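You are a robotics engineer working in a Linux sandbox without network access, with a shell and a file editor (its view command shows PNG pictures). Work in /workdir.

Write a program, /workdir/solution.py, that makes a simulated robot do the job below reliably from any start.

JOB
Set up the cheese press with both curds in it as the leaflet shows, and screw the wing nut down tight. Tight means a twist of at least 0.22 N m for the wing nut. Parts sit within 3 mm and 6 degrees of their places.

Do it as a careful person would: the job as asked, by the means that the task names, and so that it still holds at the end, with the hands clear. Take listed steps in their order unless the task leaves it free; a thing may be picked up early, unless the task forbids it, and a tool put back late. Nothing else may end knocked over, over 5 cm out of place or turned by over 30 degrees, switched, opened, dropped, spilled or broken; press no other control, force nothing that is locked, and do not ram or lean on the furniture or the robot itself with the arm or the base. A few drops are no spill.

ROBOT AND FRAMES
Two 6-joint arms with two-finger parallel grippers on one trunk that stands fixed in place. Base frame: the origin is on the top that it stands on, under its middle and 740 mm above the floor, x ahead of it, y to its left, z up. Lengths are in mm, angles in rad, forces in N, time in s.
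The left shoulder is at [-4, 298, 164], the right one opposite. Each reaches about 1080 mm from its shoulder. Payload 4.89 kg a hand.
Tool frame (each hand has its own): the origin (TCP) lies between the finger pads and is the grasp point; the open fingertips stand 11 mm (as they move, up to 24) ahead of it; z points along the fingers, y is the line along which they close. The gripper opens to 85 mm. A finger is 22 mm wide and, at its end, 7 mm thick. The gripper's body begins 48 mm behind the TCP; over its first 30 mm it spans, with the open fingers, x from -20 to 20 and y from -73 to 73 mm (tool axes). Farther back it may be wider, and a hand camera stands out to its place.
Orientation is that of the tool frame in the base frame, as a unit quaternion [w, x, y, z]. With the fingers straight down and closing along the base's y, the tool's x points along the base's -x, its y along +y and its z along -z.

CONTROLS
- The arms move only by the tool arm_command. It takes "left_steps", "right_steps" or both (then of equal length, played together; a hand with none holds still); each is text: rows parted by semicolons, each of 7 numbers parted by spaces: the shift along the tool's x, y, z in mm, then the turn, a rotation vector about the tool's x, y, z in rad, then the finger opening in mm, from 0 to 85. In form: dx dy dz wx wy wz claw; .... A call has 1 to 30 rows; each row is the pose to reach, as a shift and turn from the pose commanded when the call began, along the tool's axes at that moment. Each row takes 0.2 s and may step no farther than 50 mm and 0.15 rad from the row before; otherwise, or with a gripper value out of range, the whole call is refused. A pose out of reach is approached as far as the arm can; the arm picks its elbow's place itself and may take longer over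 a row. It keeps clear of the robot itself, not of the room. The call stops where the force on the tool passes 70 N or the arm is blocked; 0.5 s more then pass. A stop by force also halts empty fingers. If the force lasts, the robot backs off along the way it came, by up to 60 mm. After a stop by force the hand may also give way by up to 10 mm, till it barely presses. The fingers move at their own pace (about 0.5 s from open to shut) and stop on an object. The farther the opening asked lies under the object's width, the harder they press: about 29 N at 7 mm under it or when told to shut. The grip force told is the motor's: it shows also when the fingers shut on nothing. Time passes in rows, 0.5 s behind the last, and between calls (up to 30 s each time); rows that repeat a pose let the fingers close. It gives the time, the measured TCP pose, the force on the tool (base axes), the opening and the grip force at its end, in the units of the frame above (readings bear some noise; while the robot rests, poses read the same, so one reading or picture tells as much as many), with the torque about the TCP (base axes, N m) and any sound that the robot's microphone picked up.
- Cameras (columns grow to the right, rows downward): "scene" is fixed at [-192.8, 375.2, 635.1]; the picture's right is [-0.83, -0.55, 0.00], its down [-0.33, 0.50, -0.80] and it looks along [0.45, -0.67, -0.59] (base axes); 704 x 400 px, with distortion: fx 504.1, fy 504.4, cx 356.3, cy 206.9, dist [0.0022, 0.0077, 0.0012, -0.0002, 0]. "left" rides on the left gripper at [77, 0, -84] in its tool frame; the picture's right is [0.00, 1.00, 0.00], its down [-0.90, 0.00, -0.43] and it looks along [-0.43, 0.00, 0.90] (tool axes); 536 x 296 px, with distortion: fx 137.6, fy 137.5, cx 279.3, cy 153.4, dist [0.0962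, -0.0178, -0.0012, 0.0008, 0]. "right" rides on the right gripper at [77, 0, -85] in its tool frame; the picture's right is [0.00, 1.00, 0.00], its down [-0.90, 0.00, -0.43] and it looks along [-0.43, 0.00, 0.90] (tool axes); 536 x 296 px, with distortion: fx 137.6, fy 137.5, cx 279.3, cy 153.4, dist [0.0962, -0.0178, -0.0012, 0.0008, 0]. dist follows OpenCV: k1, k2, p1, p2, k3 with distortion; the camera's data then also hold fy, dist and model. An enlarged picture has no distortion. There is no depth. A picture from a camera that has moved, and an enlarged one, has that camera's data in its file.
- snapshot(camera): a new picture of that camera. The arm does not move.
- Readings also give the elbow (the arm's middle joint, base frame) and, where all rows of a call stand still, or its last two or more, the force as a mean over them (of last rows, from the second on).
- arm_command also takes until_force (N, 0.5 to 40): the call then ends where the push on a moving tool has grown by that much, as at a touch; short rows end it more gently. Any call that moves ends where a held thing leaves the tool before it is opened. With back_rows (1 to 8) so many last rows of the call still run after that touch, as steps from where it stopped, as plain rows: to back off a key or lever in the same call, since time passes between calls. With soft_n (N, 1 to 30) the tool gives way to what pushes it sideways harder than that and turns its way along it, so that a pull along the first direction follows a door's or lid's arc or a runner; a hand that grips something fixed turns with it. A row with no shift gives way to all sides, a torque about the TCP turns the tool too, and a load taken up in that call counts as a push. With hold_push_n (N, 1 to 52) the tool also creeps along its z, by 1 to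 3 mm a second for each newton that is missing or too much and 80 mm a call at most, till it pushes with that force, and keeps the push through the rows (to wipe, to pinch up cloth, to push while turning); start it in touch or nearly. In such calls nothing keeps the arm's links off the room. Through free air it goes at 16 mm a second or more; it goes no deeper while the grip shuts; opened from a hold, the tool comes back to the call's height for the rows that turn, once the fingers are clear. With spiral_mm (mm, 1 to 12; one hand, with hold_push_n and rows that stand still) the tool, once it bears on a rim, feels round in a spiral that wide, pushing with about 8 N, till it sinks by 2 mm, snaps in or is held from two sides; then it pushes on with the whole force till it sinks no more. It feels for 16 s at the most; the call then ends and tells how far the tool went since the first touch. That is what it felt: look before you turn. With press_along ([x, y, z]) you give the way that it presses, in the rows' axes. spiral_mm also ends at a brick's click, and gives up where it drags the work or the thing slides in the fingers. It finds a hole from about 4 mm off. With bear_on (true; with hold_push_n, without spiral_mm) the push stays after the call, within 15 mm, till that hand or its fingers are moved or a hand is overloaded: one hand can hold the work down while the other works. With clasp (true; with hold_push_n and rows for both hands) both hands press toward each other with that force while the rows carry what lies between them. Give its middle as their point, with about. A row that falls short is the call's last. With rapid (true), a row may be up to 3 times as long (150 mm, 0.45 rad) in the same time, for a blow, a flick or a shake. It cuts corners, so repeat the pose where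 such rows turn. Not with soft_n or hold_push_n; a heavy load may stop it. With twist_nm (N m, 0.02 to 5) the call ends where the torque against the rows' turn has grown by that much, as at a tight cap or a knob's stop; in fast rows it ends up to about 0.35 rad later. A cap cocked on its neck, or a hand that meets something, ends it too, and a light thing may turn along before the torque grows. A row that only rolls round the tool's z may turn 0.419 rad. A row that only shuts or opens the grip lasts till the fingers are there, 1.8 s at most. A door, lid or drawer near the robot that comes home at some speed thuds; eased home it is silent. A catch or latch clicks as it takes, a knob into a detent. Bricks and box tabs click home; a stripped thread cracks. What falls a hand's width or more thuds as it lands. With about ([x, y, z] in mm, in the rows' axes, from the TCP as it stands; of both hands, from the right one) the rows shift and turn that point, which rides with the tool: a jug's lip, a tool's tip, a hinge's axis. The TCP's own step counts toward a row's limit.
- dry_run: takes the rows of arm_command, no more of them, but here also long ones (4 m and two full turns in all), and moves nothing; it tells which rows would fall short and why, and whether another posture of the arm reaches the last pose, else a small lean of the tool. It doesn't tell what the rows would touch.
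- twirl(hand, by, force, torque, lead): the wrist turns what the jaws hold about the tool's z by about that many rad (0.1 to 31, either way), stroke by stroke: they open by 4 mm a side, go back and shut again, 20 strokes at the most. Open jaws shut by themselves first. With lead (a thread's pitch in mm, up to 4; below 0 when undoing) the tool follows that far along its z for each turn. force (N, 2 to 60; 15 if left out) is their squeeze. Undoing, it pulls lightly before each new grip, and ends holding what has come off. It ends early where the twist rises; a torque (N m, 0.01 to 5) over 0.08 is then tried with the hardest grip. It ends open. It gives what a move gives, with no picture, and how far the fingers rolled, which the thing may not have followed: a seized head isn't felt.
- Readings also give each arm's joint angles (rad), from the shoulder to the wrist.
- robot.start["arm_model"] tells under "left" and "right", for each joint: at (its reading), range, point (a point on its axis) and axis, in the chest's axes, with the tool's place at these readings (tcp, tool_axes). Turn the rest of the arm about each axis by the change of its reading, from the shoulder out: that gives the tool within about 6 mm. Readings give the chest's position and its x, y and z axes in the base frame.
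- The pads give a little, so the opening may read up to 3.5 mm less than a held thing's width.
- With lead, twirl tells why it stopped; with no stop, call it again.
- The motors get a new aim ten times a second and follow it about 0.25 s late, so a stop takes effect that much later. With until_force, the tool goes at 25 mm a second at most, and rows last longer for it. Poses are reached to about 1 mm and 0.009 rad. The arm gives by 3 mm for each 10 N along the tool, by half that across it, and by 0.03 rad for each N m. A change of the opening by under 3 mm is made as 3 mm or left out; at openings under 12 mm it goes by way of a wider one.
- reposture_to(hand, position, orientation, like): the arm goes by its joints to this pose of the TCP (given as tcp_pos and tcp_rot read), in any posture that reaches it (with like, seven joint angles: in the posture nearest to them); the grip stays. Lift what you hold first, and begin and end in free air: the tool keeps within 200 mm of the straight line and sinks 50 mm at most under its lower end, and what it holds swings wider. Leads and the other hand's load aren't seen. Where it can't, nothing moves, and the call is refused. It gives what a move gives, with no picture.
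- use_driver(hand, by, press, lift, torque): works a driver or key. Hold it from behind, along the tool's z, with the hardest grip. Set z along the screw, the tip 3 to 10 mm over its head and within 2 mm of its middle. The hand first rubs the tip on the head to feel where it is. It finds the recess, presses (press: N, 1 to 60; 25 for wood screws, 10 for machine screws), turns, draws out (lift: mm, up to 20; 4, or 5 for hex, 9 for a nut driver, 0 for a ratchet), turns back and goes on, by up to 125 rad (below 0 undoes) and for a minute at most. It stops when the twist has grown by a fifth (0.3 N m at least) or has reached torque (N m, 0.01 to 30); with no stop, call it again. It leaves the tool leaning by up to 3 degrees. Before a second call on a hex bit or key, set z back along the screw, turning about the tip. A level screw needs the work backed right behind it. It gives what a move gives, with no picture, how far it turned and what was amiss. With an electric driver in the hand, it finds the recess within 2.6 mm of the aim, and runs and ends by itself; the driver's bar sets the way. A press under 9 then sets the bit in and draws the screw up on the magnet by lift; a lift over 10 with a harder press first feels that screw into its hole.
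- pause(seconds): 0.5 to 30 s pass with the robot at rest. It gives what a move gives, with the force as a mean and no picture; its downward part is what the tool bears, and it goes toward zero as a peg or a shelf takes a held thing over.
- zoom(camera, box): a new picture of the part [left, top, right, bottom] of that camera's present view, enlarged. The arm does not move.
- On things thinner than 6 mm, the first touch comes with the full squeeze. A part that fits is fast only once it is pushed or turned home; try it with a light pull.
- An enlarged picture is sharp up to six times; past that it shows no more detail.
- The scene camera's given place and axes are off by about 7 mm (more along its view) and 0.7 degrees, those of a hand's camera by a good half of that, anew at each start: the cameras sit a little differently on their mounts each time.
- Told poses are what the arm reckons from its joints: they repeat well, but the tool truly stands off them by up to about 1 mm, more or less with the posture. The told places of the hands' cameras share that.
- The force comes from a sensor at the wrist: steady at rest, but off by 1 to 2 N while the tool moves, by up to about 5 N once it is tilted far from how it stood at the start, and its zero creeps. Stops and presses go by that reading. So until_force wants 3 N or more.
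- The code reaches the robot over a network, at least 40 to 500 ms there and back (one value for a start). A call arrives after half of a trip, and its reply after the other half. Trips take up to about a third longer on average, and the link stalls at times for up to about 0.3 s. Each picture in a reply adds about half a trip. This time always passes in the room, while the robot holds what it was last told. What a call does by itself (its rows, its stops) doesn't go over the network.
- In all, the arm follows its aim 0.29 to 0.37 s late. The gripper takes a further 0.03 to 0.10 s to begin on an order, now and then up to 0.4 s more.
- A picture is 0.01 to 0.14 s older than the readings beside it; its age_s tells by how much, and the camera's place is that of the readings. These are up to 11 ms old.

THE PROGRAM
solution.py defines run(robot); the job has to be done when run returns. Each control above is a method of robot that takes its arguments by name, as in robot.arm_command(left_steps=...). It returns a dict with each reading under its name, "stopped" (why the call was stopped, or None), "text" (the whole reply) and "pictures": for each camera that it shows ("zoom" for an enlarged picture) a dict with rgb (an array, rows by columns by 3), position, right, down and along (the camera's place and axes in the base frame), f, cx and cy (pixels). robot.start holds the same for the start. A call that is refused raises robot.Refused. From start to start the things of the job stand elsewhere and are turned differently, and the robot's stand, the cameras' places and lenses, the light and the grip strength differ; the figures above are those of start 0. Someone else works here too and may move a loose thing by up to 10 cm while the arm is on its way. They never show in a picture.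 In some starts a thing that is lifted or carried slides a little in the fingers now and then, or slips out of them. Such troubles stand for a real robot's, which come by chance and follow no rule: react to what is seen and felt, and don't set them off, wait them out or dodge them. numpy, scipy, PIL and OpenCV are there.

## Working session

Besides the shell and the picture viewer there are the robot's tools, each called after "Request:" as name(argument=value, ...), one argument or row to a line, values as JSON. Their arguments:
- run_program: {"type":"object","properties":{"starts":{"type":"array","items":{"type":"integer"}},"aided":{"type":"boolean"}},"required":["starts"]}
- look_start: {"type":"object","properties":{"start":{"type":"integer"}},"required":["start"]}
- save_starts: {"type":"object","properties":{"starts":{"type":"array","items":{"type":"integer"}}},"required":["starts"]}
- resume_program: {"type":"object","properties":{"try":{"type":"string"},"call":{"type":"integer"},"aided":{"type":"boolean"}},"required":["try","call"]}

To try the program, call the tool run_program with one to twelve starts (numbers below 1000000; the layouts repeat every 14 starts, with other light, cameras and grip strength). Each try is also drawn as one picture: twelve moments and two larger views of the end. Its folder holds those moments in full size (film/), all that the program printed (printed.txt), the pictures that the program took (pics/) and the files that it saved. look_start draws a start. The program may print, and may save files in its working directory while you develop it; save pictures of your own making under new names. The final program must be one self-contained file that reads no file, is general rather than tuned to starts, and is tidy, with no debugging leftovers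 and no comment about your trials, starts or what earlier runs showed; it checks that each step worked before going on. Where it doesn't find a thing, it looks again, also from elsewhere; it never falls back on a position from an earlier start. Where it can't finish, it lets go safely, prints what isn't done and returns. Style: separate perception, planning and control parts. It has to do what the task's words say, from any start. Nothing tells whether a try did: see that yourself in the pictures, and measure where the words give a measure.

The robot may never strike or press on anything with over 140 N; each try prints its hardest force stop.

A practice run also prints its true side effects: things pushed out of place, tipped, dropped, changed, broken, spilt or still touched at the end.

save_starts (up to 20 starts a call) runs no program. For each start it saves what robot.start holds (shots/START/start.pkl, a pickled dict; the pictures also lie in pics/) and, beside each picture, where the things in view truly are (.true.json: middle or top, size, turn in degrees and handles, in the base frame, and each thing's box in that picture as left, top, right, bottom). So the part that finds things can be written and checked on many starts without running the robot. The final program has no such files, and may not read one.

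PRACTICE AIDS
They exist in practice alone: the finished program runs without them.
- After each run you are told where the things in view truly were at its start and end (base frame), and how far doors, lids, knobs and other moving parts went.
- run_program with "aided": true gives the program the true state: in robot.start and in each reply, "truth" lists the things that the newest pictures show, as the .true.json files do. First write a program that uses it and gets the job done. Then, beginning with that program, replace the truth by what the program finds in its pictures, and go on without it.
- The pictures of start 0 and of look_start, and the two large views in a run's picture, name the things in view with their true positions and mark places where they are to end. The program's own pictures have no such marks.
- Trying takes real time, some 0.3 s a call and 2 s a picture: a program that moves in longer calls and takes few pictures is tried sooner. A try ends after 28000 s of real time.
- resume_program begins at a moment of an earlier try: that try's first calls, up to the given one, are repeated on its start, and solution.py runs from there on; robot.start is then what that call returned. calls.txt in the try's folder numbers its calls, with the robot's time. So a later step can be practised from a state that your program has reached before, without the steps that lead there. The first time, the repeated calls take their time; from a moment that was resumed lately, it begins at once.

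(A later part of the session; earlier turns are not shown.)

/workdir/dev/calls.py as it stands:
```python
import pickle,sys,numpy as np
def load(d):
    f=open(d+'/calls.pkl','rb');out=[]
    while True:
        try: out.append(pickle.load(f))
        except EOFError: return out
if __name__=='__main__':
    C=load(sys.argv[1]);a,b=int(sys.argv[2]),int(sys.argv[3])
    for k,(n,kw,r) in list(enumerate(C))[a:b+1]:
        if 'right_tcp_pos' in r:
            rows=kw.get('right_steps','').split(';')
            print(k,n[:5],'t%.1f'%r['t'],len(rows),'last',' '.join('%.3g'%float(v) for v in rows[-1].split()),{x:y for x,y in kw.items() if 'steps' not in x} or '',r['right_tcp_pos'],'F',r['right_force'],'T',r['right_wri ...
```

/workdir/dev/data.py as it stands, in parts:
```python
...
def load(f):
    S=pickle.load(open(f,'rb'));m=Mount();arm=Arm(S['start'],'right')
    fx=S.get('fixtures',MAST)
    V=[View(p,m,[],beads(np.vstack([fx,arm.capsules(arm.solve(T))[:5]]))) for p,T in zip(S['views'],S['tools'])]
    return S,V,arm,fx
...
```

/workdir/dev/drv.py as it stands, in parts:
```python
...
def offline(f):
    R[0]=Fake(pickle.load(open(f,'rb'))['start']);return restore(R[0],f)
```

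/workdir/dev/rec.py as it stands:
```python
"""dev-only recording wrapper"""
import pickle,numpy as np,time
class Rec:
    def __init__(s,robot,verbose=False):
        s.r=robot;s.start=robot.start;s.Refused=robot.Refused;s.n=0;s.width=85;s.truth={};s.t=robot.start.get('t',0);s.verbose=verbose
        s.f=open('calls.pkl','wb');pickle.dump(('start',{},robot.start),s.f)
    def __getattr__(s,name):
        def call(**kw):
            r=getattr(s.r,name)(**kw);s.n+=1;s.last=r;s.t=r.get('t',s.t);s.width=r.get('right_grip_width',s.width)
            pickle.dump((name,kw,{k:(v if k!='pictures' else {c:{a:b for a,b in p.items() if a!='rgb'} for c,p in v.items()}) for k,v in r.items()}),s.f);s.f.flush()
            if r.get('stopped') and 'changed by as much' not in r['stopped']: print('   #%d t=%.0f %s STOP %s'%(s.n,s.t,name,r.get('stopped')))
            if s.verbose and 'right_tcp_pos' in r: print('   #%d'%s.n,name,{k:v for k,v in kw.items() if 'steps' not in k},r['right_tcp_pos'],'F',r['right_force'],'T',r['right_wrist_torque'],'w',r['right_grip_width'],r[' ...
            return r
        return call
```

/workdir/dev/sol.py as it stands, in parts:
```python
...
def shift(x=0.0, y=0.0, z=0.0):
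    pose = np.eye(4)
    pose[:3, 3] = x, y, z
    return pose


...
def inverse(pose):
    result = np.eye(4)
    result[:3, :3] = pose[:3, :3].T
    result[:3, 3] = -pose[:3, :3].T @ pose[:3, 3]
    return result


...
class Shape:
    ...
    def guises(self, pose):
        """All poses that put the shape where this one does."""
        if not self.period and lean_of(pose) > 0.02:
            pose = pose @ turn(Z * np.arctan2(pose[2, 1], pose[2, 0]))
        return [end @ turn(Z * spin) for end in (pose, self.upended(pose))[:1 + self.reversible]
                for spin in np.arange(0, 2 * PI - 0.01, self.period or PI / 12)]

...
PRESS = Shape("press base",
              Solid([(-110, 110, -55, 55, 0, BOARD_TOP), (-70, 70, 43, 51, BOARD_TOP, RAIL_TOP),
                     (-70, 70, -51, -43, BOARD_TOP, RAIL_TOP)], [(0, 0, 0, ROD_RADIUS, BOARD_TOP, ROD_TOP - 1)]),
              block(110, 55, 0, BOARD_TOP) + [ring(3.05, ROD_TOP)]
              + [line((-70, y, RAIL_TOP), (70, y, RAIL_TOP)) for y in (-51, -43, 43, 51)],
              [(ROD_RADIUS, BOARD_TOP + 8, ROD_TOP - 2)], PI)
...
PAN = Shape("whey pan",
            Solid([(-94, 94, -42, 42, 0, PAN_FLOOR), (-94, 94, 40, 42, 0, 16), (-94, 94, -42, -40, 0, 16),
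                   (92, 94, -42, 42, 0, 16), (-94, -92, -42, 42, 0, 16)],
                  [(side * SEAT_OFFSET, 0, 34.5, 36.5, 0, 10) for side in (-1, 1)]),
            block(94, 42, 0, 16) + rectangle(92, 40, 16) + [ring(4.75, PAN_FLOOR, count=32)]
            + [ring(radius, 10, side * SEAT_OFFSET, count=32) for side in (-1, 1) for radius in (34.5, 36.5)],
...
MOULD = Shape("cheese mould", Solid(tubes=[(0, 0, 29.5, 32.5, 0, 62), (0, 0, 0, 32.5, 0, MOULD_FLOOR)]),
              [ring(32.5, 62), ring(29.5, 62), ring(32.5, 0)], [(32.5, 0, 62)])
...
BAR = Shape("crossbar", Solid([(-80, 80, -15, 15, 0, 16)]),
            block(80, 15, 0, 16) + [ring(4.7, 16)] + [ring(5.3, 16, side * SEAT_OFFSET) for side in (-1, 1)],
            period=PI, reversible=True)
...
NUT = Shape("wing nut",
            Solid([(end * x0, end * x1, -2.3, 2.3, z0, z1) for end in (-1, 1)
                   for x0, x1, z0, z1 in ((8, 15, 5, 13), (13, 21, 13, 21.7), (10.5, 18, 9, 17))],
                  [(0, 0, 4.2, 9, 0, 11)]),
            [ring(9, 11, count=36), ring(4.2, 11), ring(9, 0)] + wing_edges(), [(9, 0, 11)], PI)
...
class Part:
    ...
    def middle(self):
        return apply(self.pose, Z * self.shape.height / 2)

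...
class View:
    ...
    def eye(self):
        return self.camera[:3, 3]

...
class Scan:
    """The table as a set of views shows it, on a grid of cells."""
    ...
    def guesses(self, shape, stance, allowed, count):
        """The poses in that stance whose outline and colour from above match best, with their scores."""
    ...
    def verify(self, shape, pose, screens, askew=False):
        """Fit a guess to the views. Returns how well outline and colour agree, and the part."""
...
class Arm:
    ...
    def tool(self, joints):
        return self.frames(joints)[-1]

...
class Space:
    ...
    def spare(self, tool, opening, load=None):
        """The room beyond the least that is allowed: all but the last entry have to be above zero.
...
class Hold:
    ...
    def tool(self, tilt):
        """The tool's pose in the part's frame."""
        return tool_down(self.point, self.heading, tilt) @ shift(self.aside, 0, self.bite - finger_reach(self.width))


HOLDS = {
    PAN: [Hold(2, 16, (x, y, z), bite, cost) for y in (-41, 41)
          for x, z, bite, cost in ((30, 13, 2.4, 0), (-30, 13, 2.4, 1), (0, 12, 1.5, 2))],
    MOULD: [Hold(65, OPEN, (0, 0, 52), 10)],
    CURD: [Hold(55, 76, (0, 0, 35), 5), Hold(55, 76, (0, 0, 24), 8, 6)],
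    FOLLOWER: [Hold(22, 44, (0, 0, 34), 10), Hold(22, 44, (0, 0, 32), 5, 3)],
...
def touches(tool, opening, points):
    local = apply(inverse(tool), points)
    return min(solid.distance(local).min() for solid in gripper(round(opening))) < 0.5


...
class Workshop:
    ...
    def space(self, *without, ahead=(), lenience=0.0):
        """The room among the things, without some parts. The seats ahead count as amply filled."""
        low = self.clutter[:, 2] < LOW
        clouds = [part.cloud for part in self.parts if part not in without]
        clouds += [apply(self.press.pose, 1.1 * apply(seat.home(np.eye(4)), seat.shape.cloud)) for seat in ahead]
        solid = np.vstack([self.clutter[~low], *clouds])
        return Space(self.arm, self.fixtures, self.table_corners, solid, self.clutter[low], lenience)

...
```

```bash
cd /workdir; cat dev/v5.py; cat dev/v6.py; cat dev/kin.py; cat dev/ed.py; cat dev/mk.py
```

```text
from drv import *
from calls import load
import glob
d='../runs/038_start87'
C=load(d)
def P(r):
    w,x,y,z=r['right_tcp_rot'];return shift(*r['right_tcp_pos'])@turn(Rotation.from_quat([x,y,z,w]).as_rotvec())
w=offline(glob.glob(d+'/state_436_trouble.pkl')[0])
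print(w.press.pose[:3,3],np.degrees(yaw_of(w.press.pose)),[(p.shape.name,p.middle.round()) for p in w.parts])
sp=w.space()
p0=P(C[432][2]);print('start',sp.spare(p0,17.9,w.load).round(1))
for k in (434,435):
  p0=P(C[k-1 if k==435 else 432][2])
  for row in C[k][1]['right_steps'].split(';'):
    v=np.array(row.split(),float);T=p0@shift(*v[:3])@turn(v[3:6])
    print(k,T[:3,3].round(),'tilt %.0f yaw %.0f'%(np.degrees(PI-lean_of(T)),np.degrees(yaw_of(T))),sp.spare(T,17.9,w.load).round(1))
import glob,re,numpy as np
from calls import load
for d in sorted(glob.glob('../runs/02[89]_*')+glob.glob('../runs/03[018]_*')):
    try: L=open(d+'/log.txt').read().split('\n');C=load(d)
    except Exception: continue
    out=[];F=0
    for l in L:
        m=re.match(r'\[#(\d+)\] grasp whey pan .*point=\((.*?)\)',l)
        if m: out.append('|'+m[2].replace(' ',''))
        m=re.match(r'\[#(\d+)\] load whey pan \[.*?\] \[\s*(\S+)',l)
        if m:
            k=int(m[1])
            while 'right_grip_force' not in C[k][2]: k-=1
            out.append('%s(w%.1f z%.1f)'%(m[2],C[k][2]['right_grip_width'],C[k][2]['right_tcp_pos'][2]));F=C[k][2]['right_grip_force']
    g=[r['right_grip_force'] for n,kw,r in C if 60<r.get('right_grip_width',0)<67 and r['right_grip_force']>8]
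    if F: print(d[-11:],'F pan %.1f mould %.1f'%(F,np.median(g) if g else 0),' '.join(out))
"""offline planner test: no physics, no pictures"""
import sys,re
from drv import *
import drv
from data import FILES,tag
sol.log=lambda *a,**k: (NOTES.append(' '.join(map(fmt,a))) if a[0] in('aside','no route') or (a[0]=='grasp' and (a[3]>1 or a[2].cost)) else None)
NOTES=[]
class KHand(Hand):
    def __init__(s,arm):
        s.arm=arm;s.aim=s.pose=tool_down([480,-300,380],0);s.opening=s.width=85;s.holding=False;s.force=s.torque=np.zeros(3);s.rowsn=0
    def play(s,poses,**o):
        for p in poses:
            if s.arm.solve(p) is None: NOTES.append('UNREACH '+ps(p));break
        s.rowsn+=len(poses);s.aim=s.pose=poses[-1]
    def move(s,*legs,step=40.):
        path=[s.aim]
        for leg in legs: path+=paced(path[-1],leg,step)
        s.play(path)
    def set_fingers(s,o): s.opening=s.width=o
    def grip(s,w): s.opening=w-8;s.width=w;s.holding=True;return True
    def cradle(s,w): s.opening=s.width=w-5.3;s.holding=True;return True
    def feel(s,leg,speed,force=4.): s.play(leg);return False
class K(Workshop):
    def look(s,*a,**k): return None
    def refit(s,*a,**k): pass
    def check_load(s,**k): pass
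    def skim(s,tool,hold): NOTES.append('skim');return s.reach_in(tool)
    def take_stock(s): s.survey(SURVEY)
    def stroke(s,nut,sweep,before):
        if sweep<PI-.01: NOTES.append('sweep %.2f'%sweep)
        s.hand.play([screwed(s.hand.aim,nut.pose,sweep)]);nut.pose=screwed(nut.pose,nut.pose,sweep);return .5*(nut.pose[2,3]<WASHER_TOP),nut.pose[2,3]<WASHER_TOP
    def align_press(s,v): pass
FX=pickle.load(open('../runs/025_start10/state_103_trouble.pkl','rb'))
def make(t,seed):
    parts,clutter=LOADER(t)
    w=K.__new__(K);w.arm=Arm(FX['start'],'right');w.hand=KHand(w.arm);w.fixtures=FX['fixtures'];w.clutter=clutter;w.built={};w.load=w.hold=None;w.overview=[];w.table_corners=np.float32([[-100,-510],[690,-510],[690,330],[-100,330]])
    w.press=[p for p in parts if p.shape is PRESS][0];w.props=[p for p in parts if p.shape in(SLATE,PEG_BLOCK)];w.loose=[p for p in parts if p.shape in HOLDS]
    rs=np.random.default_rng(seed)
    if seed:
        for k in range(3):
            p=[w.press,*w.loose][rs.integers(len(w.loose)+1) if k else 0]
            if abs(p.pose[2,3])>3 or lean_of(p.pose)>.05: continue
            other=cKDTree(np.vstack([clutter]+[q.cloud for q in parts if q is not p])[:,:2])
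            for _ in range(60):
                a=rs.uniform(0,2*PI);d=rs.uniform(30,100);T=shift(d*np.cos(a),d*np.sin(a))@p.pose@turn(Z*rs.uniform(-.4,.4));c=apply(T,p.shape.cloud)[:,:2]
                if other.query(c)[0].min()>8 and length(c-[60,-420]).min()>85 and length(c).min()>70 and c[:,0].min()>20:
                    p.pose=T;NOTES.append('moved %s to %s'%(p.shape.name,T[:2,3].round()));break
    return w
def LOADER(t):
    d=pickle.load(open(f'det_{t}.pkl','rb'))
    return [Part(SH[n],p) for n,p in d[1]],d[2]
if __name__=='__main__':
  for seed in map(int,sys.argv[1].split(',')):
    for t in (sys.argv[2:] or map(tag,FILES)):
        NOTES.clear();w=make(t,seed);t0=time.time();res='ok'
        try:
            for seat in LEAFLET:
                w.fit_part(seat)
                if seat.shape is CURD:
                    n=w.hand.rowsn;w.nudge(seat,shift(.1))
                    if n==w.hand.rowsn: NOTES.append('NO NUDGE')
            w.tighten()
        except Trouble as e: res='FAIL %s: %s'%(seat.shape.name,e)
        keep=NOTES if res!='ok' else [n for n in NOTES if not n.startswith(('grasp','moved'))]
        print('layout',int(t)%14,'tag',t,'seed',seed,res,'cpu %.0f'%(time.time()-t0),'rows',w.hand.rowsn,'|',' ; '.join(re.sub(r'Hold\(.*cost=([\d.]+)\)',r'h\1',n) for n in keep[-7:]),flush=True)
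def sub(f,a,b):
    f='/workdir/src/'+[x for x in __import__('os').listdir('/workdir/src') if x.startswith(f)][0]
    s=open(f).read(); assert s.count(a)==1,(f,a,s.count(a)); open(f,'w').write(s.replace(a,b))
import sys,glob,re
src=''.join(open(f).read() for f in sorted(glob.glob('/workdir/src/s*.py')))
open('/workdir/dev/sol.py','w').write(src)
clean=''.join(l for l in src.splitlines(True) if not re.match(r'\s*log\(',l))
compile(clean,'x','exec');open('/workdir/dev/final.py','w').write(clean)
```

```bash
cd /workdir/dev; cat h3.py; grep -h "find press" ../runs/03[0-8]*/log.txt | awk '{print $4}' | cut -c1-4 | sort | uniq -c; ls ../runs/0[23]*/state_*_stock.pkl | wc -l; du -sh ../runs; df -h /workdir | tail -1
```

```text
from drv import *
import drv
sol.log=lambda *a,**k: print('  ',*map(fmt,a)) if a[:2] in(('find','wing nut'),('find','cheese mould')) else None
for f in sys.argv[1:]:
    w=offline(f);t=time.time();scan=Scan(w.overview,w.table);print(f[8:],scan.corners.round().tolist())
    for shape,n in((MOULD,2),(NUT,1)):
        if any(p.shape is shape for p in w.loose) or shape is NUT:
            r=scan.find(shape,n,[p for p in w.parts if p.shape is not shape or p not in w.loose]);print('     ',[(p.middle.round().tolist(),round(np.degrees(lean_of(p.pose))),p.pose[:2,2].round(1).tolist()) for p in r],'%.0fs'%(time.time()-t))
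      6 0.01
      6 0.02
      1 0.33
      1 0.34
      5 0.35
      3 0.36
      1 0.39
      2 0.42
      7 0.43
      9 0.44
     11 0.45
      4 0.46
      7 0.47
      8 0.48
      8 0.49
      3 0.50
      3 0.51
      2 0.52
      1 0.53
      2 0.54
      4 0.55
      2 0.56
      7 0.57
     21 0.58
      3 0.59
      7 0.60
     16 0.61
     21 0.62
      3 0.63
294
13G	../runs
/dev/vda        252G   15G   68G  18% /
```

```bash
cd /workdir/dev; cat > w1.py <<'E'
from drv import *
import glob
sol.log=lambda *a,**k:None
fs=sorted(glob.glob('../runs/03[0-8]*/state_*_stock.pkl'))
fs=fs[int(sys.argv[1])::2]
for f in fs:
    st=pickle.load(open(f,'rb'))
    if not st['built'] and '92' not in f: continue
    if '038_start88' in f and int(f.split('state_')[1][:3])>480: continue
    w=offline(f);scan=Scan(w.overview,w.table)
    riders=list(w.built.values()) or [Part(PAN,w.press.pose@shift(z=24))]
    out=[]
    poses=[w.press.pose]+[p for _,p in scan.guesses(PRESS,np.eye(4),scan.top,2)]
    for pose in poses:
        ch=pose@inverse(w.press.pose)
        m,p=scan.verify(PRESS,pose,[(r.shape.solid,ch@r.pose) for r in riders])
        ch=p.pose@inverse(w.press.pose)
        ms=[scan.verify(r.shape,ch@r.pose,[p.screen]+[(q.shape.solid,ch@q.pose) for q in riders if q is not r])[0] for r in riders if r.shape in(PAN,MOULD,BAR)]
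        out.append('%d,%d: %.2f %s'%(*p.pose[:2,3],m,' '.join('%.2f'%x for x in ms)))
    print(f[8:-10],len(w.built),' | '.join(out),flush=True)
E
export OMP_NUM_THREADS=1; (timeout 550 python3 w1.py 0 > w1a.txt & timeout 550 python3 w1.py 1 > w1b.txt; wait); cat w1a.txt w1b.txt | sort | cut -c1-190
```

```text
031_start72/state_194 4 386,-188: 0.52 0.51 0.75 0.74 | 386,-188: 0.52 0.51 0.75 0.74 | 393,-162: 0.23 0.27 0.13 0.18
031_start72/state_409 10 386,-187: 0.48 0.52 0.72 0.74 0.57 | 386,-187: 0.49 0.52 0.72 0.74 0.57 | 394,-157: 0.25 0.23 0.02 0.15 0.23
031_start72/state_447 10 386,-188: 0.50 0.53 0.73 0.72 0.58 | 386,-188: 0.50 0.54 0.73 0.72 0.57 | 394,-159: 0.25 0.23 0.03 0.19 0.22
031_start72/state_485 10 386,-188: 0.50 0.53 0.73 0.73 0.58 | 386,-188: 0.50 0.52 0.72 0.73 0.58 | 394,-158: 0.24 0.25 0.02 0.14 0.24
031_start72/state_523 10 386,-188: 0.49 0.53 0.73 0.73 0.58 | 386,-188: 0.47 0.52 0.73 0.73 0.58 | 395,-156: 0.24 0.24 0.04 0.15 0.25
031_start72/state_561 10 386,-188: 0.49 0.53 0.71 0.74 0.58 | 386,-188: 0.50 0.53 0.71 0.74 0.58 | 394,-157: 0.25 0.24 0.14 0.15 0.24
031_start75/state_135 2 395,-180: 0.48 0.56 0.69 | 395,-180: 0.49 0.56 0.69 | 389,-211: 0.17 0.21 0.10
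031_start77/state_116 1 368,-286: 0.51 0.55 | 368,-286: 0.50 0.55 | 361,273: 0.28 0.01
031_start77/state_154 1 368,-286: 0.50 0.55 | 368,-286: 0.49 0.55 | 361,273: 0.28 0.01
031_start77/state_284 3 368,-286: 0.46 0.50 0.47 0.75 | 368,-286: 0.43 0.49 0.48 0.75 | 361,273: 0.29 0.01 0.00 0.00
031_start77/state_345 3 368,-286: 0.47 0.49 0.48 0.76 | 368,-286: 0.46 0.48 0.48 0.76 | 361,273: 0.29 0.01 0.00 0.00
031_start77/state_427 3 368,-286: 0.46 0.49 0.48 0.76 | 368,-286: 0.45 0.48 0.48 0.76 | 355,273: 0.28 0.01 0.00 0.00
031_start77/state_509 3 368,-286: 0.46 0.49 0.50 0.76 | 368,-286: 0.46 0.48 0.50 0.76 | 355,274: 0.28 0.01 0.00 0.00
031_start77/state_592 3 368,-286: 0.46 0.50 0.46 0.75 | 368,-286: 0.44 0.49 0.46 0.75 | 361,273: 0.29 0.01 0.00 0.00
031_start78/state_108 1 402,-208: 0.47 0.58 | 402,-208: 0.44 0.58 | 397,-168: 0.19 0.20
031_start78/state_204 3 401,-208: 0.45 0.52 0.74 0.77 | 401,-208: 0.45 0.52 0.74 0.77 | 397,-167: 0.18 0.23 0.05 0.19
031_start78/state_253 3 402,-208: 0.44 0.51 0.75 0.77 | 402,-208: 0.44 0.50 0.75 0.77 | 397,-166: 0.15 0.22 0.05 0.18
031_start78/state_295 3 402,-208: 0.42 0.51 0.74 0.76 | 402,-208: 0.43 0.50 0.73 0.76 | 397,-168: 0.16 0.23 0.05 0.19
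031_start78/state_338 3 402,-208: 0.43 0.51 0.74 0.78 | 402,-208: 0.43 0.51 0.74 0.78 | 397,-167: 0.18 0.22 0.04 0.19
031_start78/state_381 3 402,-208: 0.42 0.51 0.74 0.77 | 402,-208: 0.42 0.50 0.73 0.76 | 397,-168: 0.15 0.21 0.04 0.18
031_start79/state_153 3 367,-181: 0.50 0.48 0.71 0.71 | 367,-181: 0.49 0.48 0.71 0.71 | 369,-154: 0.22 0.27 0.13 0.19
031_start79/state_274 5 367,-181: 0.47 0.53 0.74 0.75 | 367,-181: 0.47 0.53 0.74 0.75 | 369,-154: 0.19 0.27 0.21 0.21
031_start79/state_324 5 367,-181: 0.49 0.53 0.73 0.75 | 367,-181: 0.49 0.53 0.73 0.75 | 369,-154: 0.23 0.27 0.12 0.22
031_start79/state_442 8 367,-181: 0.47 0.52 0.70 0.68 0.55 | 367,-181: 0.47 0.52 0.70 0.68 0.55 | 369,-155: 0.27 0.23 0.04 0.19 0.26
031_start79/state_528 9 367,-181: 0.47 0.52 0.69 0.68 0.54 | 367,-181: 0.47 0.52 0.69 0.68 0.54 | 369,-155: 0.27 0.24 0.03 0.17 0.25
031_start79/state_568 9 367,-181: 0.48 0.52 0.69 0.69 0.56 | 367,-181: 0.48 0.52 0.69 0.69 0.56 | 369,-151: 0.24 0.23 0.02 0.17 0.25
031_start79/state_607 9 367,-181: 0.48 0.51 0.69 0.71 0.55 | 367,-181: 0.48 0.51 0.69 0.71 0.55 | 369,-154: 0.26 0.23 0.04 0.18 0.25
031_start79/state_646 9 367,-181: 0.48 0.54 0.70 0.69 0.56 | 367,-181: 0.47 0.54 0.70 0.69 0.56 | 370,-151: 0.25 0.25 0.02 0.15 0.24
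031_start80/state_158 1 411,-252: 0.47 0.57 | 411,-252: 0.46 0.58 | 405,-280: 0.20 0.22
031_start80/state_208 1 410,-252: 0.47 0.57 | 410,-252: 0.45 0.57 | 406,-275: 0.21 0.25
031_start80/state_339 3 410,-252: 0.43 0.52 0.48 0.73 | 410,-252: 0.42 0.50 0.48 0.73 | 405,-277: 0.20 0.26 0.12 0.11
031_start80/state_422 3 411,-252: 0.42 0.52 0.48 0.73 | 411,-252: 0.42 0.52 0.49 0.73 | 405,-277: 0.20 0.26 0.12 0.11
031_start80/state_504 3 410,-252: 0.44 0.51 0.50 0.72 | 410,-252: 0.43 0.50 0.51 0.72 | 405,-277: 0.20 0.29 0.12 0.12
031_start80/state_586 3 410,-252: 0.44 0.52 0.48 0.73 | 410,-252: 0.43 0.52 0.49 0.73 | 405,-277: 0.20 0.29 0.12 0.12
031_start80/state_668 3 410,-252: 0.44 0.50 0.48 0.74 | 410,-252: 0.43 0.50 0.49 0.73 | 405,-278: 0.18 0.25 0.11 0.09
031_start81/state_161 3 410,-183: 0.45 0.51 0.70 0.72 | 410,-183: 0.43 0.51 0.70 0.72 | 408,-155: 0.19 0.30 0.13 0.16
031_start81/state_399 8 410,-183: 0.44 0.51 0.71 0.69 0.55 | 411,-183: 0.43 0.51 0.71 0.69 0.55 | 409,-154: 0.23 0.27 0.04 0.23 0.22
031_start82/state_294 5 367,-186: 0.48 0.51 0.72 0.72 | 367,-186: 0.47 0.51 0.72 0.72 | 367,-215: 0.11 0.26 0.12 0.12
031_start82/state_511 10 367,-186: 0.44 0.50 0.66 0.65 0.52 | 367,-186: 0.43 0.50 0.66 0.65 0.52 | 367,-149: 0.19 0.20 0.02 0.15 0.16
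031_start82/state_559 10 367,-186: 0.43 0.48 0.67 0.65 0.52 | 367,-186: 0.41 0.48 0.67 0.65 0.52 | 367,-213: 0.16 0.24 0.13 0.04 0.22
031_start82/state_607 10 367,-186: 0.44 0.50 0.66 0.66 0.52 | 367,-186: 0.43 0.50 0.66 0.66 0.52 | 367,-214: 0.16 0.25 0.16 0.03 0.20
031_start82/state_655 10 367,-186: 0.44 0.50 0.67 0.66 0.52 | 367,-186: 0.44 0.50 0.67 0.66 0.52 | 367,-212: 0.18 0.26 0.17 0.05 0.21
031_start82/state_703 10 367,-186: 0.44 0.50 0.66 0.66 0.51 | 367,-186: 0.44 0.50 0.66 0.66 0.51 | 367,-151: 0.20 0.21 0.03 0.15 0.17
031_start82/state_751 10 367,-186: 0.43 0.51 0.66 0.65 0.52 | 367,-186: 0.42 0.51 0.66 0.65 0.52 | 367,-212: 0.17 0.25 0.18 0.04 0.22
034_start5/state_092 0 395,-179: 0.60 0.01 | 395,-179: 0.61 0.01 | 400,-151: 0.31 0.01
038_start85/state_1089 10 391,-189: 0.49 0.57 0.71 0.73 0.63 | 391,-189: 0.48 0.57 0.71 0.73 0.63 | 402,-164: 0.23 0.24 0.13 0.17 0.25
038_start85/state_1586 10 390,-185: 0.48 0.56 0.71 0.72 0.64 | 390,-185: 0.47 0.56 0.71 0.73 0.64 | 404,-155: 0.20 0.21 0.01 0.18 0.25
038_start85/state_369 10 391,-194: 0.49 0.57 0.69 0.75 0.62 | 391,-194: 0.48 0.58 0.69 0.75 0.62 | 403,-169: 0.23 0.25 0.13 0.17 0.26
038_start85/state_849 10 391,-192: 0.48 0.58 0.68 0.73 0.63 | 391,-192: 0.47 0.58 0.68 0.73 0.63 | 403,-167: 0.23 0.25 0.11 0.17 0.25
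038_start87/state_168 2 339,-194: 0.38 0.52 0.64 | 339,-194: 0.37 0.52 0.64 | 343,-159: 0.11 0.24 0.10
038_start87/state_510 10 211,-137: 0.34 0.48 0.71 0.60 0.51 | 211,-137: 0.33 0.48 0.71 0.60 0.51 | 234,-124: 0.14 0.24 0.20 0.16 0.19
038_start88/state_471 10 360,180: 0.36 0.01 0.00 0.00 0.12 | 360,180: 0.35 0.01 0.00 0.00 0.12 | 361,148: 0.25 0.02 0.00 0.00 0.14
038_start90/state_238 3 391,-191: 0.51 0.55 0.73 0.74 | 391,-191: 0.49 0.55 0.73 0.74 | 392,-156: 0.22 0.26 0.12 0.20
038_start91/state_243 5 367,-286: 0.47 0.49 0.79 0.81 | 367,-286: 0.47 0.48 0.79 0.81 | 360,273: 0.29 0.01 0.00 0.00
038_start92/state_083 0 402,-208: 0.57 0.01 | 402,-208: 0.58 0.01 | 398,-167: 0.29 0.01
038_start95/state_179 3 413,-183: 0.42 0.49 0.65 0.65 | 413,-183: 0.40 0.49 0.65 0.65 | 411,-154: 0.18 0.28 0.13 0.14Traceback (most recent call last):
  File "/workdir/dev/w1.py", line 10, in <module>
    w=offline(f);scan=Scan(w.overview,w.table)
  File "/workdir/dev/drv.py", line 58, in offline
    R[0]=Fake(pickle.load(open(f,'rb'))['start']);return restore(R[0],f)
                                                         ~~~~~~~^^^^^^^^
  File "/workdir/dev/drv.py", line 36, in restore
    w.load=st['load'] and Part(SH[st['load'][0]],st['load'][1]);w.hand.opening=st['opening'];w.hand.holding=st['holding'];w.hand.firm=st['holding'] and st['load'][0]!='curd';w.table=st['table'];w.table_corners=st.get('corners',np.float32([[-100,-510],[690,-510],[690,330],[-100,330]]));w.hold=st['hold'];w.depth_error=st.get('depth',0)
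                                                                                                                                                        ~~~~~~~~~~^^^
TypeError: 'NoneType' object is not subscriptable
```

```bash
cd /workdir; for s in 86 89 90 91 93 94 95 96; do echo == $s; grep -h "grasp wing nut\|grasp whey pan\|\] aside\|load wing nut" runs/038_start$s/log.txt | sed 's/Hold(//; s/opening=//; s/width=//; s/aside=0.0, heading=0.0//' | cut -c1-170; done
```

```text
== 86
[#43] grasp whey pan 2, 16, point=(30, 41, 13), bite=2.4, cost=0, ) 0.00 1.74 True
[#313] grasp wing nut 18, 36, point=(0, 0, 9), bite=2, cost=1, ) 14.32 2.44 False
[#321] load wing nut [1.13 0.06 0.82] [-0.05 -0.49  0.06] -0.01 0.68 0.68
[#323] load wing nut [ 0.1   0.02 -0.03] [-0.04 -0.29  0.03] -0.01 0.71 0.71
[#323] aside [ 240.  -200.     2.5] 0.00
[#325] load wing nut [ 0.07  0.04 -0.14] [-0.07 -0.04  0.04] -0.01 0.68 0.68
[#329] grasp wing nut 18, 36, point=(0, 0, 6), bite=3.3, cost=0.0, ) 0.00 1.28 True
[#337] load wing nut [0.23 0.42 0.17] [-0.07 -0.04 -0.01] 0.21 0.67 0.68
[#339] load wing nut [ 0.01  0.06 -0.01] [-0.07 -0.02  0.1 ] 0.21 0.69 0.69
[#345] load wing nut [-0.03 -0.07  0.  ] [-0.02 -0.06  0.02] 0.21 0.69 0.68
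== 89
[#43] grasp whey pan 2, 16, point=(30, 41, 13), bite=2.4, cost=0, ) 0.00 1.61 True
[#350] grasp wing nut 18, 36, point=(0, 0, 9), bite=2, cost=1, ) 25.78 3.32 False
[#359] load wing nut [0.21 0.72 0.16] [-0.08 -0.24  0.15] -0.43 0.59 0.59
[#361] load wing nut [ 0.03 -0.03 -0.13] [ 0.06  0.21 -0.08] -0.43 0.57 0.57
[#361] aside [ 340.  -420.     2.5] 0.00
[#363] load wing nut [ 0.06  0.09 -0.06] [-0.11 -0.25  0.03] -0.43 0.65 0.65
[#367] grasp wing nut 18, 36, point=(0, 0, 6), bite=3.3, cost=0.0, ) 0.00 1.28 True
[#376] load wing nut [-0.17  0.66 -0.13] [-0.06 -0.35  0.11] -0.33 0.76 0.75
[#378] load wing nut [ 0.01  0.06 -0.08] [ 0.04 -0.04  0.03] -0.33 0.75 0.75
[#384] load wing nut [-0.04 -0.03  0.09] [ 0.09  0.22 -0.05] -0.33 0.64 0.64
== 90
[#43] grasp whey pan 2, 16, point=(30, -41, 13), bite=2.4, cost=0, ) 0.00 2.00 True
[#450] grasp wing nut 18, 36, point=(0, 0, 9), bite=2, cost=1, ) 14.32 3.00 False
[#458] load wing nut [0.28 0.24 0.2 ] [0.06 0.06 0.03] -0.18 0.74 0.73
[#460] load wing nut [ 0.11 -0.01 -0.08] [ 0.08 -0.12 -0.02] -0.18 0.76 0.76
[#460] aside [ 260.  -220.     2.5] 0.00
[#462] load wing nut [-0.04 -0.04  0.05] [ 0.   -0.28  0.  ] -0.18 0.75 0.75
[#466] grasp wing nut 18, 36, point=(0, 0, 6), bite=3.3, cost=0.0, ) 0.00 1.27 True
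[#474] load wing nut [0.23 0.42 0.18] [-0.05 -0.03 -0.  ] 0.14 0.74 0.74
[#476] load wing nut [ 0.07  0.02 -0.07] [0.03 0.02 0.12] 0.14 0.73 0.72
[#482] load wing nut [ 0.03 -0.07  0.  ] [ 0.05 -0.22  0.03] 0.14 0.68 0.70
== 91
[#43] grasp whey pan 2, 16, point=(30, -41, 13), bite=2.4, cost=0, ) 0.00 1.86 True
[#373] grasp wing nut 18, 36, point=(0, 0, 9), bite=2, cost=1, ) 14.32 2.98 False
[#381] load wing nut [-0.55 -0.47 -0.4 ] [ 0.05 -0.   -0.12] 0.09 0.74 0.74
[#383] load wing nut [-0.16 -0.06  0.21] [-0.02  0.04  0.  ] 0.09 0.68 0.69
[#383] aside [ 240.  -200.     2.5] 0.00
[#386] load wing nut [-0.06 -0.01  0.08] [-0.01  0.1  -0.05] 0.09 0.68 0.68
[#390] grasp wing nut 18, 36, point=(0, 0, 6), bite=3.3, cost=0.0, ) 0.00 1.34 True
[#399] load wing nut [-0.45 -0.12 -0.34] [ 0.03 -0.19  0.02] -0.01 0.78 0.78
[#401] load wing nut [-0.05 -0.04  0.07] [-0.   -0.13  0.  ] -0.01 0.73 0.74
[#407] load wing nut [-0.1   0.06  0.15] [-0.01 -0.   -0.2 ] -0.01 0.72 0.72
== 93
[#43] grasp whey pan 2, 16, point=(30, 41, 13), bite=2.4, cost=0, ) 0.00 1.63 True
[#321] grasp wing nut 18, 36, point=(0, 0, 6), bite=3.3, cost=0.0, ) 0.00 1.29 True
[#329] load wing nut [-0.35  0.45 -0.26] [ 0.01 -0.02  0.12] 0.12 0.72 0.73
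[#331] load wing nut [-0.07  0.01  0.07] [ 0.05 -0.08  0.06] 0.12 0.72 0.73
[#337] load wing nut [ 0.02 -0.01  0.03] [ 0.1  -0.14 -0.08] 0.12 0.65 0.64
== 94
[#43] grasp whey pan 2, 16, point=(30, -41, 13), bite=2.4, cost=0, ) 0.00 1.64 True
[#334] grasp wing nut 18, 36, point=(0, 0, 9), bite=2, cost=1, ) 25.78 3.54 False
[#343] load wing nut [-0.68 -0.55 -0.49] [-0.06 -0.15 -0.01] -0.05 0.64 0.64
[#345] load wing nut [-0.11  0.01  0.04] [-0.04 -0.05 -0.05] -0.05 0.63 0.64
[#345] aside [ 280.  -260.     2.5] 0.00
[#348] load wing nut [-0.08 -0.04  0.16] [ 0.01  0.05 -0.17] -0.05 0.70 0.70
[#352] grasp wing nut 18, 36, point=(0, 0, 6), bite=3.3, cost=0.0, ) 0.00 1.44 True
[#361] load wing nut [-0.04 -0.42 -0.03] [-0.01 -0.13 -0.05] -0.09 0.76 0.76
[#363] load wing nut [-0.05 -0.02  0.04] [-0.   -0.    0.04] -0.09 0.76 0.76
[#369] load wing nut [-0.06  0.03  0.14] [ 0.06 -0.34 -0.13] -0.09 0.67 0.67
== 95
[#43] grasp whey pan 2, 16, point=(30, -41, 13), bite=2.4, cost=0, ) 0.00 1.64 True
[#415] grasp wing nut 18, 36, point=(0, 0, 6), bite=3.3, cost=0.0, ) 0.00 1.71 True
[#423] load wing nut [-0.11  0.35 -0.08] [-0.04  0.02  0.12] -0.08 0.76 0.76
[#425] load wing nut [0.   0.07 0.02] [ 0.03 -0.39  0.09] -0.08 0.74 0.73
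[#432] load wing nut [-0.02 -0.02 -0.11] [ 0.04 -0.06  0.02] -0.08 0.63 0.57
== 96
[#43] aside spring False True
[#53] aside [260.  -20.    2.5] 0.00
[#59] grasp whey pan 2, 16, point=(30, 41, 13), bite=2.4, cost=0, ) 0.00 1.60 True
[#346] grasp wing nut 18, 36, point=(0, 0, 9), bite=2, cost=1, ) 14.32 2.66 False
[#354] load wing nut [0.17 1.13 0.12] [-0.05  0.13  0.08] -0.17 0.67 0.67
[#356] load wing nut [ 0.1   0.06 -0.05] [ 0.08 -0.3  -0.03] -0.17 0.67 0.67
[#356] aside [ 240.  -200.     2.5] 0.00
[#358] load wing nut [-0.05 -0.09  0.04] [-0.1  -0.26 -0.04] -0.17 0.63 0.64
[#362] grasp wing nut 18, 36, point=(0, 0, 6), bite=3.3, cost=0.0, ) 0.00 1.29 True
[#370] load wing nut [0.28 0.7  0.21] [-0.08 -0.11 -0.04] 0.20 0.68 0.69
[#372] load wing nut [-0.08  0.05  0.16] [-0.03 -0.09  0.07] 0.20 0.67 0.68
[#378] load wing nut [-0.06 -0.02  0.12] [ 0.13 -0.4   0.11] 0.20 0.67 0.68
```

```bash
cd /workdir/dev; cat > w2.py <<'E'
from drv import *
import glob
sol.log=lambda *a,**k:None
for s in (86,89,94,96):
    f=sorted(glob.glob(f'../runs/038_start{s}/state_*_built.pkl'))[9]
    w=offline(f);nut=[p for p in w.loose if p.shape is NUT][0];sp=w.space(nut)
    print(s,nut.pose[:3,3].round(1),[(p.shape.name,p.middle.round()) for p in w.props+w.loose])
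    for h in HOLDS[NUT]:
        for t in (0,.25,-.25):
          print('  ',h.point,t,touches(h.tool(t),h.opening,NUT.cloud),[ (sp.spare(pose@h.tool(t),h.opening).round(0).tolist()) for pose in NUT.guises(nut.pose)])
E
python3 w2.py
```

```text
86 [ 227.4 -263.     0. ] [('slate', array([398.,  -6.,   4.])), ('peg block', array([ 418., -358.,    5.])), ('wing nut', array([ 227., -263.,   11.]))]
   (0, 0, 6) 0 False [[29.0, 26.0, 3.0, 85.0, -13.0, 172.0, 30.0, 30.0], [29.0, 26.0, 3.0, 85.0, -13.0, 172.0, 30.0, 30.0]]
   (0, 0, 6) 0.25 False [[-100.0, -100.0, -100.0, -100.0, -100.0, -100.0, -100.0, -100.0], [29.0, 26.0, 1.0, 87.0, 36.0, 153.0, 30.0, 30.0]]
   (0, 0, 6) -0.25 False [[29.0, 26.0, 1.0, 87.0, 36.0, 179.0, 30.0, 30.0], [-100.0, -100.0, -100.0, -100.0, -100.0, -100.0, -100.0, -100.0]]
   (0, 0, 9) 0 False [[29.0, 26.0, 8.0, 87.0, -10.0, 172.0, 30.0, 30.0], [29.0, 26.0, 8.0, 87.0, -10.0, 172.0, 30.0, 30.0]]
   (0, 0, 9) 0.25 False [[-100.0, -100.0, -100.0, -100.0, -100.0, -100.0, -100.0, -100.0], [29.0, 26.0, 5.0, 87.0, 38.0, 154.0, 30.0, 30.0]]
   (0, 0, 9) -0.25 False [[29.0, 26.0, 5.0, 87.0, 38.0, 180.0, 30.0, 30.0], [-100.0, -100.0, -100.0, -100.0, -100.0, -100.0, -100.0, -100.0]]
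89 [ 207.3 -471.3    0.2] [('slate', array([398.,  -7.,   4.])), ('peg block', array([ 435., -357.,    5.])), ('wing nut', array([ 207., -471.,   11.]))]
   (0, 0, 6) 0 False [[-100.0, -100.0, -100.0, -100.0, -100.0, -100.0, -100.0, -100.0], [-100.0, -100.0, -100.0, -100.0, -100.0, -100.0, -100.0, -100.0]]
   (0, 0, 6) 0.25 False [[29.0, 26.0, 1.0, 87.0, -9.0, 92.0, 30.0, 30.0], [-100.0, -100.0, -100.0, -100.0, -100.0, -100.0, -100.0, -100.0]]
   (0, 0, 6) -0.25 False [[-100.0, -100.0, -100.0, -100.0, -100.0, -100.0, -100.0, -100.0], [29.0, 26.0, 1.0, 87.0, -43.0, 91.0, 30.0, 30.0]]
   (0, 0, 9) 0 False [[-100.0, -100.0, -100.0, -100.0, -100.0, -100.0, -100.0, -100.0], [-100.0, -100.0, -100.0, -100.0, -100.0, -100.0, -100.0, -100.0]]
   (0, 0, 9) 0.25 False [[29.0, 26.0, 6.0, 87.0, -5.0, 85.0, 30.0, 30.0], [-100.0, -100.0, -100.0, -100.0, -100.0, -100.0, -100.0, -100.0]]
   (0, 0, 9) -0.25 False [[-100.0, -100.0, -100.0, -100.0, -100.0, -100.0, -100.0, -100.0], [29.0, 26.0, 6.0, 87.0, -43.0, 85.0, 30.0, 30.0]]
94 [ 152.4 -515.2    0. ] [('slate', array([398., -57.,   4.])), ('peg block', array([ 368., -423.,    5.])), ('wing nut', array([ 152., -515.,   11.]))]
   (0, 0, 6) 0 False [[-100.0, -100.0, -100.0, -100.0, -100.0, -100.0, -100.0, -100.0], [-100.0, -100.0, -100.0, -100.0, -100.0, -100.0, -100.0, -100.0]]
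   (0, 0, 6) 0.25 False [[-100.0, -100.0, -100.0, -100.0, -100.0, -100.0, -100.0, -100.0], [-100.0, -100.0, -100.0, -100.0, -100.0, -100.0, -100.0, -100.0]]
   (0, 0, 6) -0.25 False [[-100.0, -100.0, -100.0, -100.0, -100.0, -100.0, -100.0, -100.0], [-100.0, -100.0, -100.0, -100.0, -100.0, -100.0, -100.0, -100.0]]
   (0, 0, 9) 0 False [[-100.0, -100.0, -100.0, -100.0, -100.0, -100.0, -100.0, -100.0], [-100.0, -100.0, -100.0, -100.0, -100.0, -100.0, -100.0, -100.0]]
   (0, 0, 9) 0.25 False [[-100.0, -100.0, -100.0, -100.0, -100.0, -100.0, -100.0, -100.0], [-100.0, -100.0, -100.0, -100.0, -100.0, -100.0, -100.0, -100.0]]
   (0, 0, 9) -0.25 False [[-100.0, -100.0, -100.0, -100.0, -100.0, -100.0, -100.0, -100.0], [-100.0, -100.0, -100.0, -100.0, -100.0, -100.0, -100.0, -100.0]]
96 [ 278.4 -457.9    0. ] [('slate', array([412.,  -2.,   4.])), ('peg block', array([ 419., -366.,    5.])), ('wing nut', array([ 278., -458.,   11.]))]
   (0, 0, 6) 0 False [[-100.0, -100.0, -100.0, -100.0, -100.0, -100.0, -100.0, -100.0], [-100.0, -100.0, -100.0, -100.0, -100.0, -100.0, -100.0, -100.0]]
   (0, 0, 6) 0.25 False [[-100.0, -100.0, -100.0, -100.0, -100.0, -100.0, -100.0, -100.0], [-100.0, -100.0, -100.0, -100.0, -100.0, -100.0, -100.0, -100.0]]
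   (0, 0, 6) -0.25 False [[-100.0, -100.0, -100.0, -100.0, -100.0, -100.0, -100.0, -100.0], [29.0, 26.0, 1.0, 87.0, 14.0, 181.0, 30.0, 30.0]]
   (0, 0, 9) 0 False [[-100.0, -100.0, -100.0, -100.0, -100.0, -100.0, -100.0, -100.0], [-100.0, -100.0, -100.0, -100.0, -100.0, -100.0, -100.0, -100.0]]
   (0, 0, 9) 0.25 False [[-100.0, -100.0, -100.0, -100.0, -100.0, -100.0, -100.0, -100.0], [-100.0, -100.0, -100.0, -100.0, -100.0, -100.0, -100.0, -100.0]]
   (0, 0, 9) -0.25 False [[-100.0, -100.0, -100.0, -100.0, -100.0, -100.0, -100.0, -100.0], [29.0, 26.0, 5.0, 87.0, 13.0, 175.0, 30.0, 30.0]]
```

```bash
cd /workdir; awk -F'[#\\]]' '$2>=325 && $2<=480' runs/038_start85/log.txt | grep -v "^   t=\|find \|stock" | sed 's/Hold(//; s/opening=//; s/width=//; s/aside=0.0, heading=0.0//' | cut -c1-150 | head -60; grep -c . runs/038_start85/printed.txt; grep Trouble runs/038_start85/printed.txt | uniq -c; tail -3 runs/038_start85/printed.txt | cut -c1-200
```

```text
[#329] refit wing nut 2 [ 0.91 -0.24 -0.37] -0.34 0.00 0.71
[#332] skim 0.39 [-0.9  0.5  0.8]
[#335] held [ 0.11 -0.25  0.32] [ 0.02 -0.14  0.19] 0.65
[#335] load wing nut [ 0.24 -0.25  0.18] [ 0.02 -0.14  0.19] 0.16 0.65 0.64
[#337] held [-0.01 -0.17  0.05] [-0.08  0.2  -0.06] 0.67
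[#337] load wing nut [-0.04 -0.15  0.06] [-0.08  0.2  -0.06] 0.16 0.67 0.67
[#337] aside [ 240.  -200.     2.5] 0.00
[#340] slid [-0.83  1.19 -2.43] [-0.07 34.07 -0.01] 0.45
[#340] load wing nut [-6.25  1.22  0.89] [-0.07 34.07 -0.01] 0.16 0.45 0.45
[#340] trouble
[#373] refit rod 2 [-0.79 -0.09 -0.75] 0.00 0.00 0.46
[#376] held [-0.26 -0.23 -0.17] [ 0.01  0.07 -0.27] 0.38
[#376] load wing nut [-0.27 -0.24 -0.16] [ 0.01  0.07 -0.27] 0.16 0.38 0.39
[#379] lowered False [ 0.16 -0.4  10.03] [-3.4 -2.1  0.3]
[#383] lowered False [-0.84 -0.3   9.83] [-2.2 -1.3 -0.5]
[#387] lowered False [-0.69 -0.38  5.33] [-2.2 -2.1  0.6]
[#391] lowered False [ 0.11 -0.48  5.33] [-0.6 -2.5  3.1]
[#395] lowered False [-0.04 -0.6   5.93] [-2.2 -2.   3.3]
[#399] lowered False [0.11 1.18 5.33] [-2.  -0.9  1.1]
[#403] lowered False [0.21 0.18 9.83] [-3.  -2.5 -0.4]
[#407] held [ 0.13 -1.01  0.06] [ 0.13  0.67 -0.31] 0.35
[#407] load wing nut [ 0.05 -1.04  0.15] [ 0.13  0.67 -0.31] 0.16 0.35 0.38
[#411] refit rod 2 [ 0.49  0.62 -0.74] 0.00 0.00 0.54
[#414] slid [-26.69   0.27  -8.03] [-0.08 -5.36  0.03] 0.61
[#414] load wing nut [-25.99   0.29  -8.77] [-0.08 -5.36  0.03] 0.16 0.61 0.61
[#417] lowered False [ 0.74  0.8  16.45] [-1.1 -1.1  2.7]
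[#421] lowered False [ 0.04  0.4  16.25] [-1.5 -1.5  4.3]
[#425] lowered False [-0.21 -0.48 10.55] [-3.4 -3.   2.2]
[#429] lowered False [-0.21 -0.48  9.75] [-2.9 -2.2  1.2]
[#433] lowered False [-0.06 -0.1   9.05] [-2.7 -1.7  1.9]
[#437] lowered False [-0.51  0.67  9.05] [-2.7 -2.1  2.1]
[#441] lowered False [-0.61  0.37  9.35] [-5.6 -2.4  1.3]
[#445] lowered False [-0.76 -0.4  10.55] [-3.2 -2.2  0.8]
[#449] lowered False [-0.62 -0.3  10.45] [-2.8 -2.7  0.8]
[#453] lowered False [-0.06 -0.86 10.85] [-4.3 -5.6  2.1]
[#457] lowered False [-0.06 -0.9  10.55] [-2.6 -3.3  1.7]
[#461] lowered False [-0.06 -0.06 10.65] [-2.1 -2.3  0.7]
[#465] lowered False [0.4  0.1  9.95] [-1.9 -1.5  0.6]
[#469] lowered False [0.64 1.   9.85] [-2.  -2.2  0.6]
[#473] lowered False [0.4  1.9  9.85] [-1.5 -1.8  0.4]
[#477] lowered False [-0.26  2.55  9.85] [-1.8 -1.7  0.8]
24
      6 Trouble: there is no room to set the wing nut down.
      1 Trouble: the part slipped out of the fingers.
      1 Trouble: the hand can't get at the wing nut.
Trouble: the hand can't get at the wing nut.
[#1606] trouble
Stopped: too many attempts went wrong. Not done: putting the wing nut on, tightening the wing nut.
```

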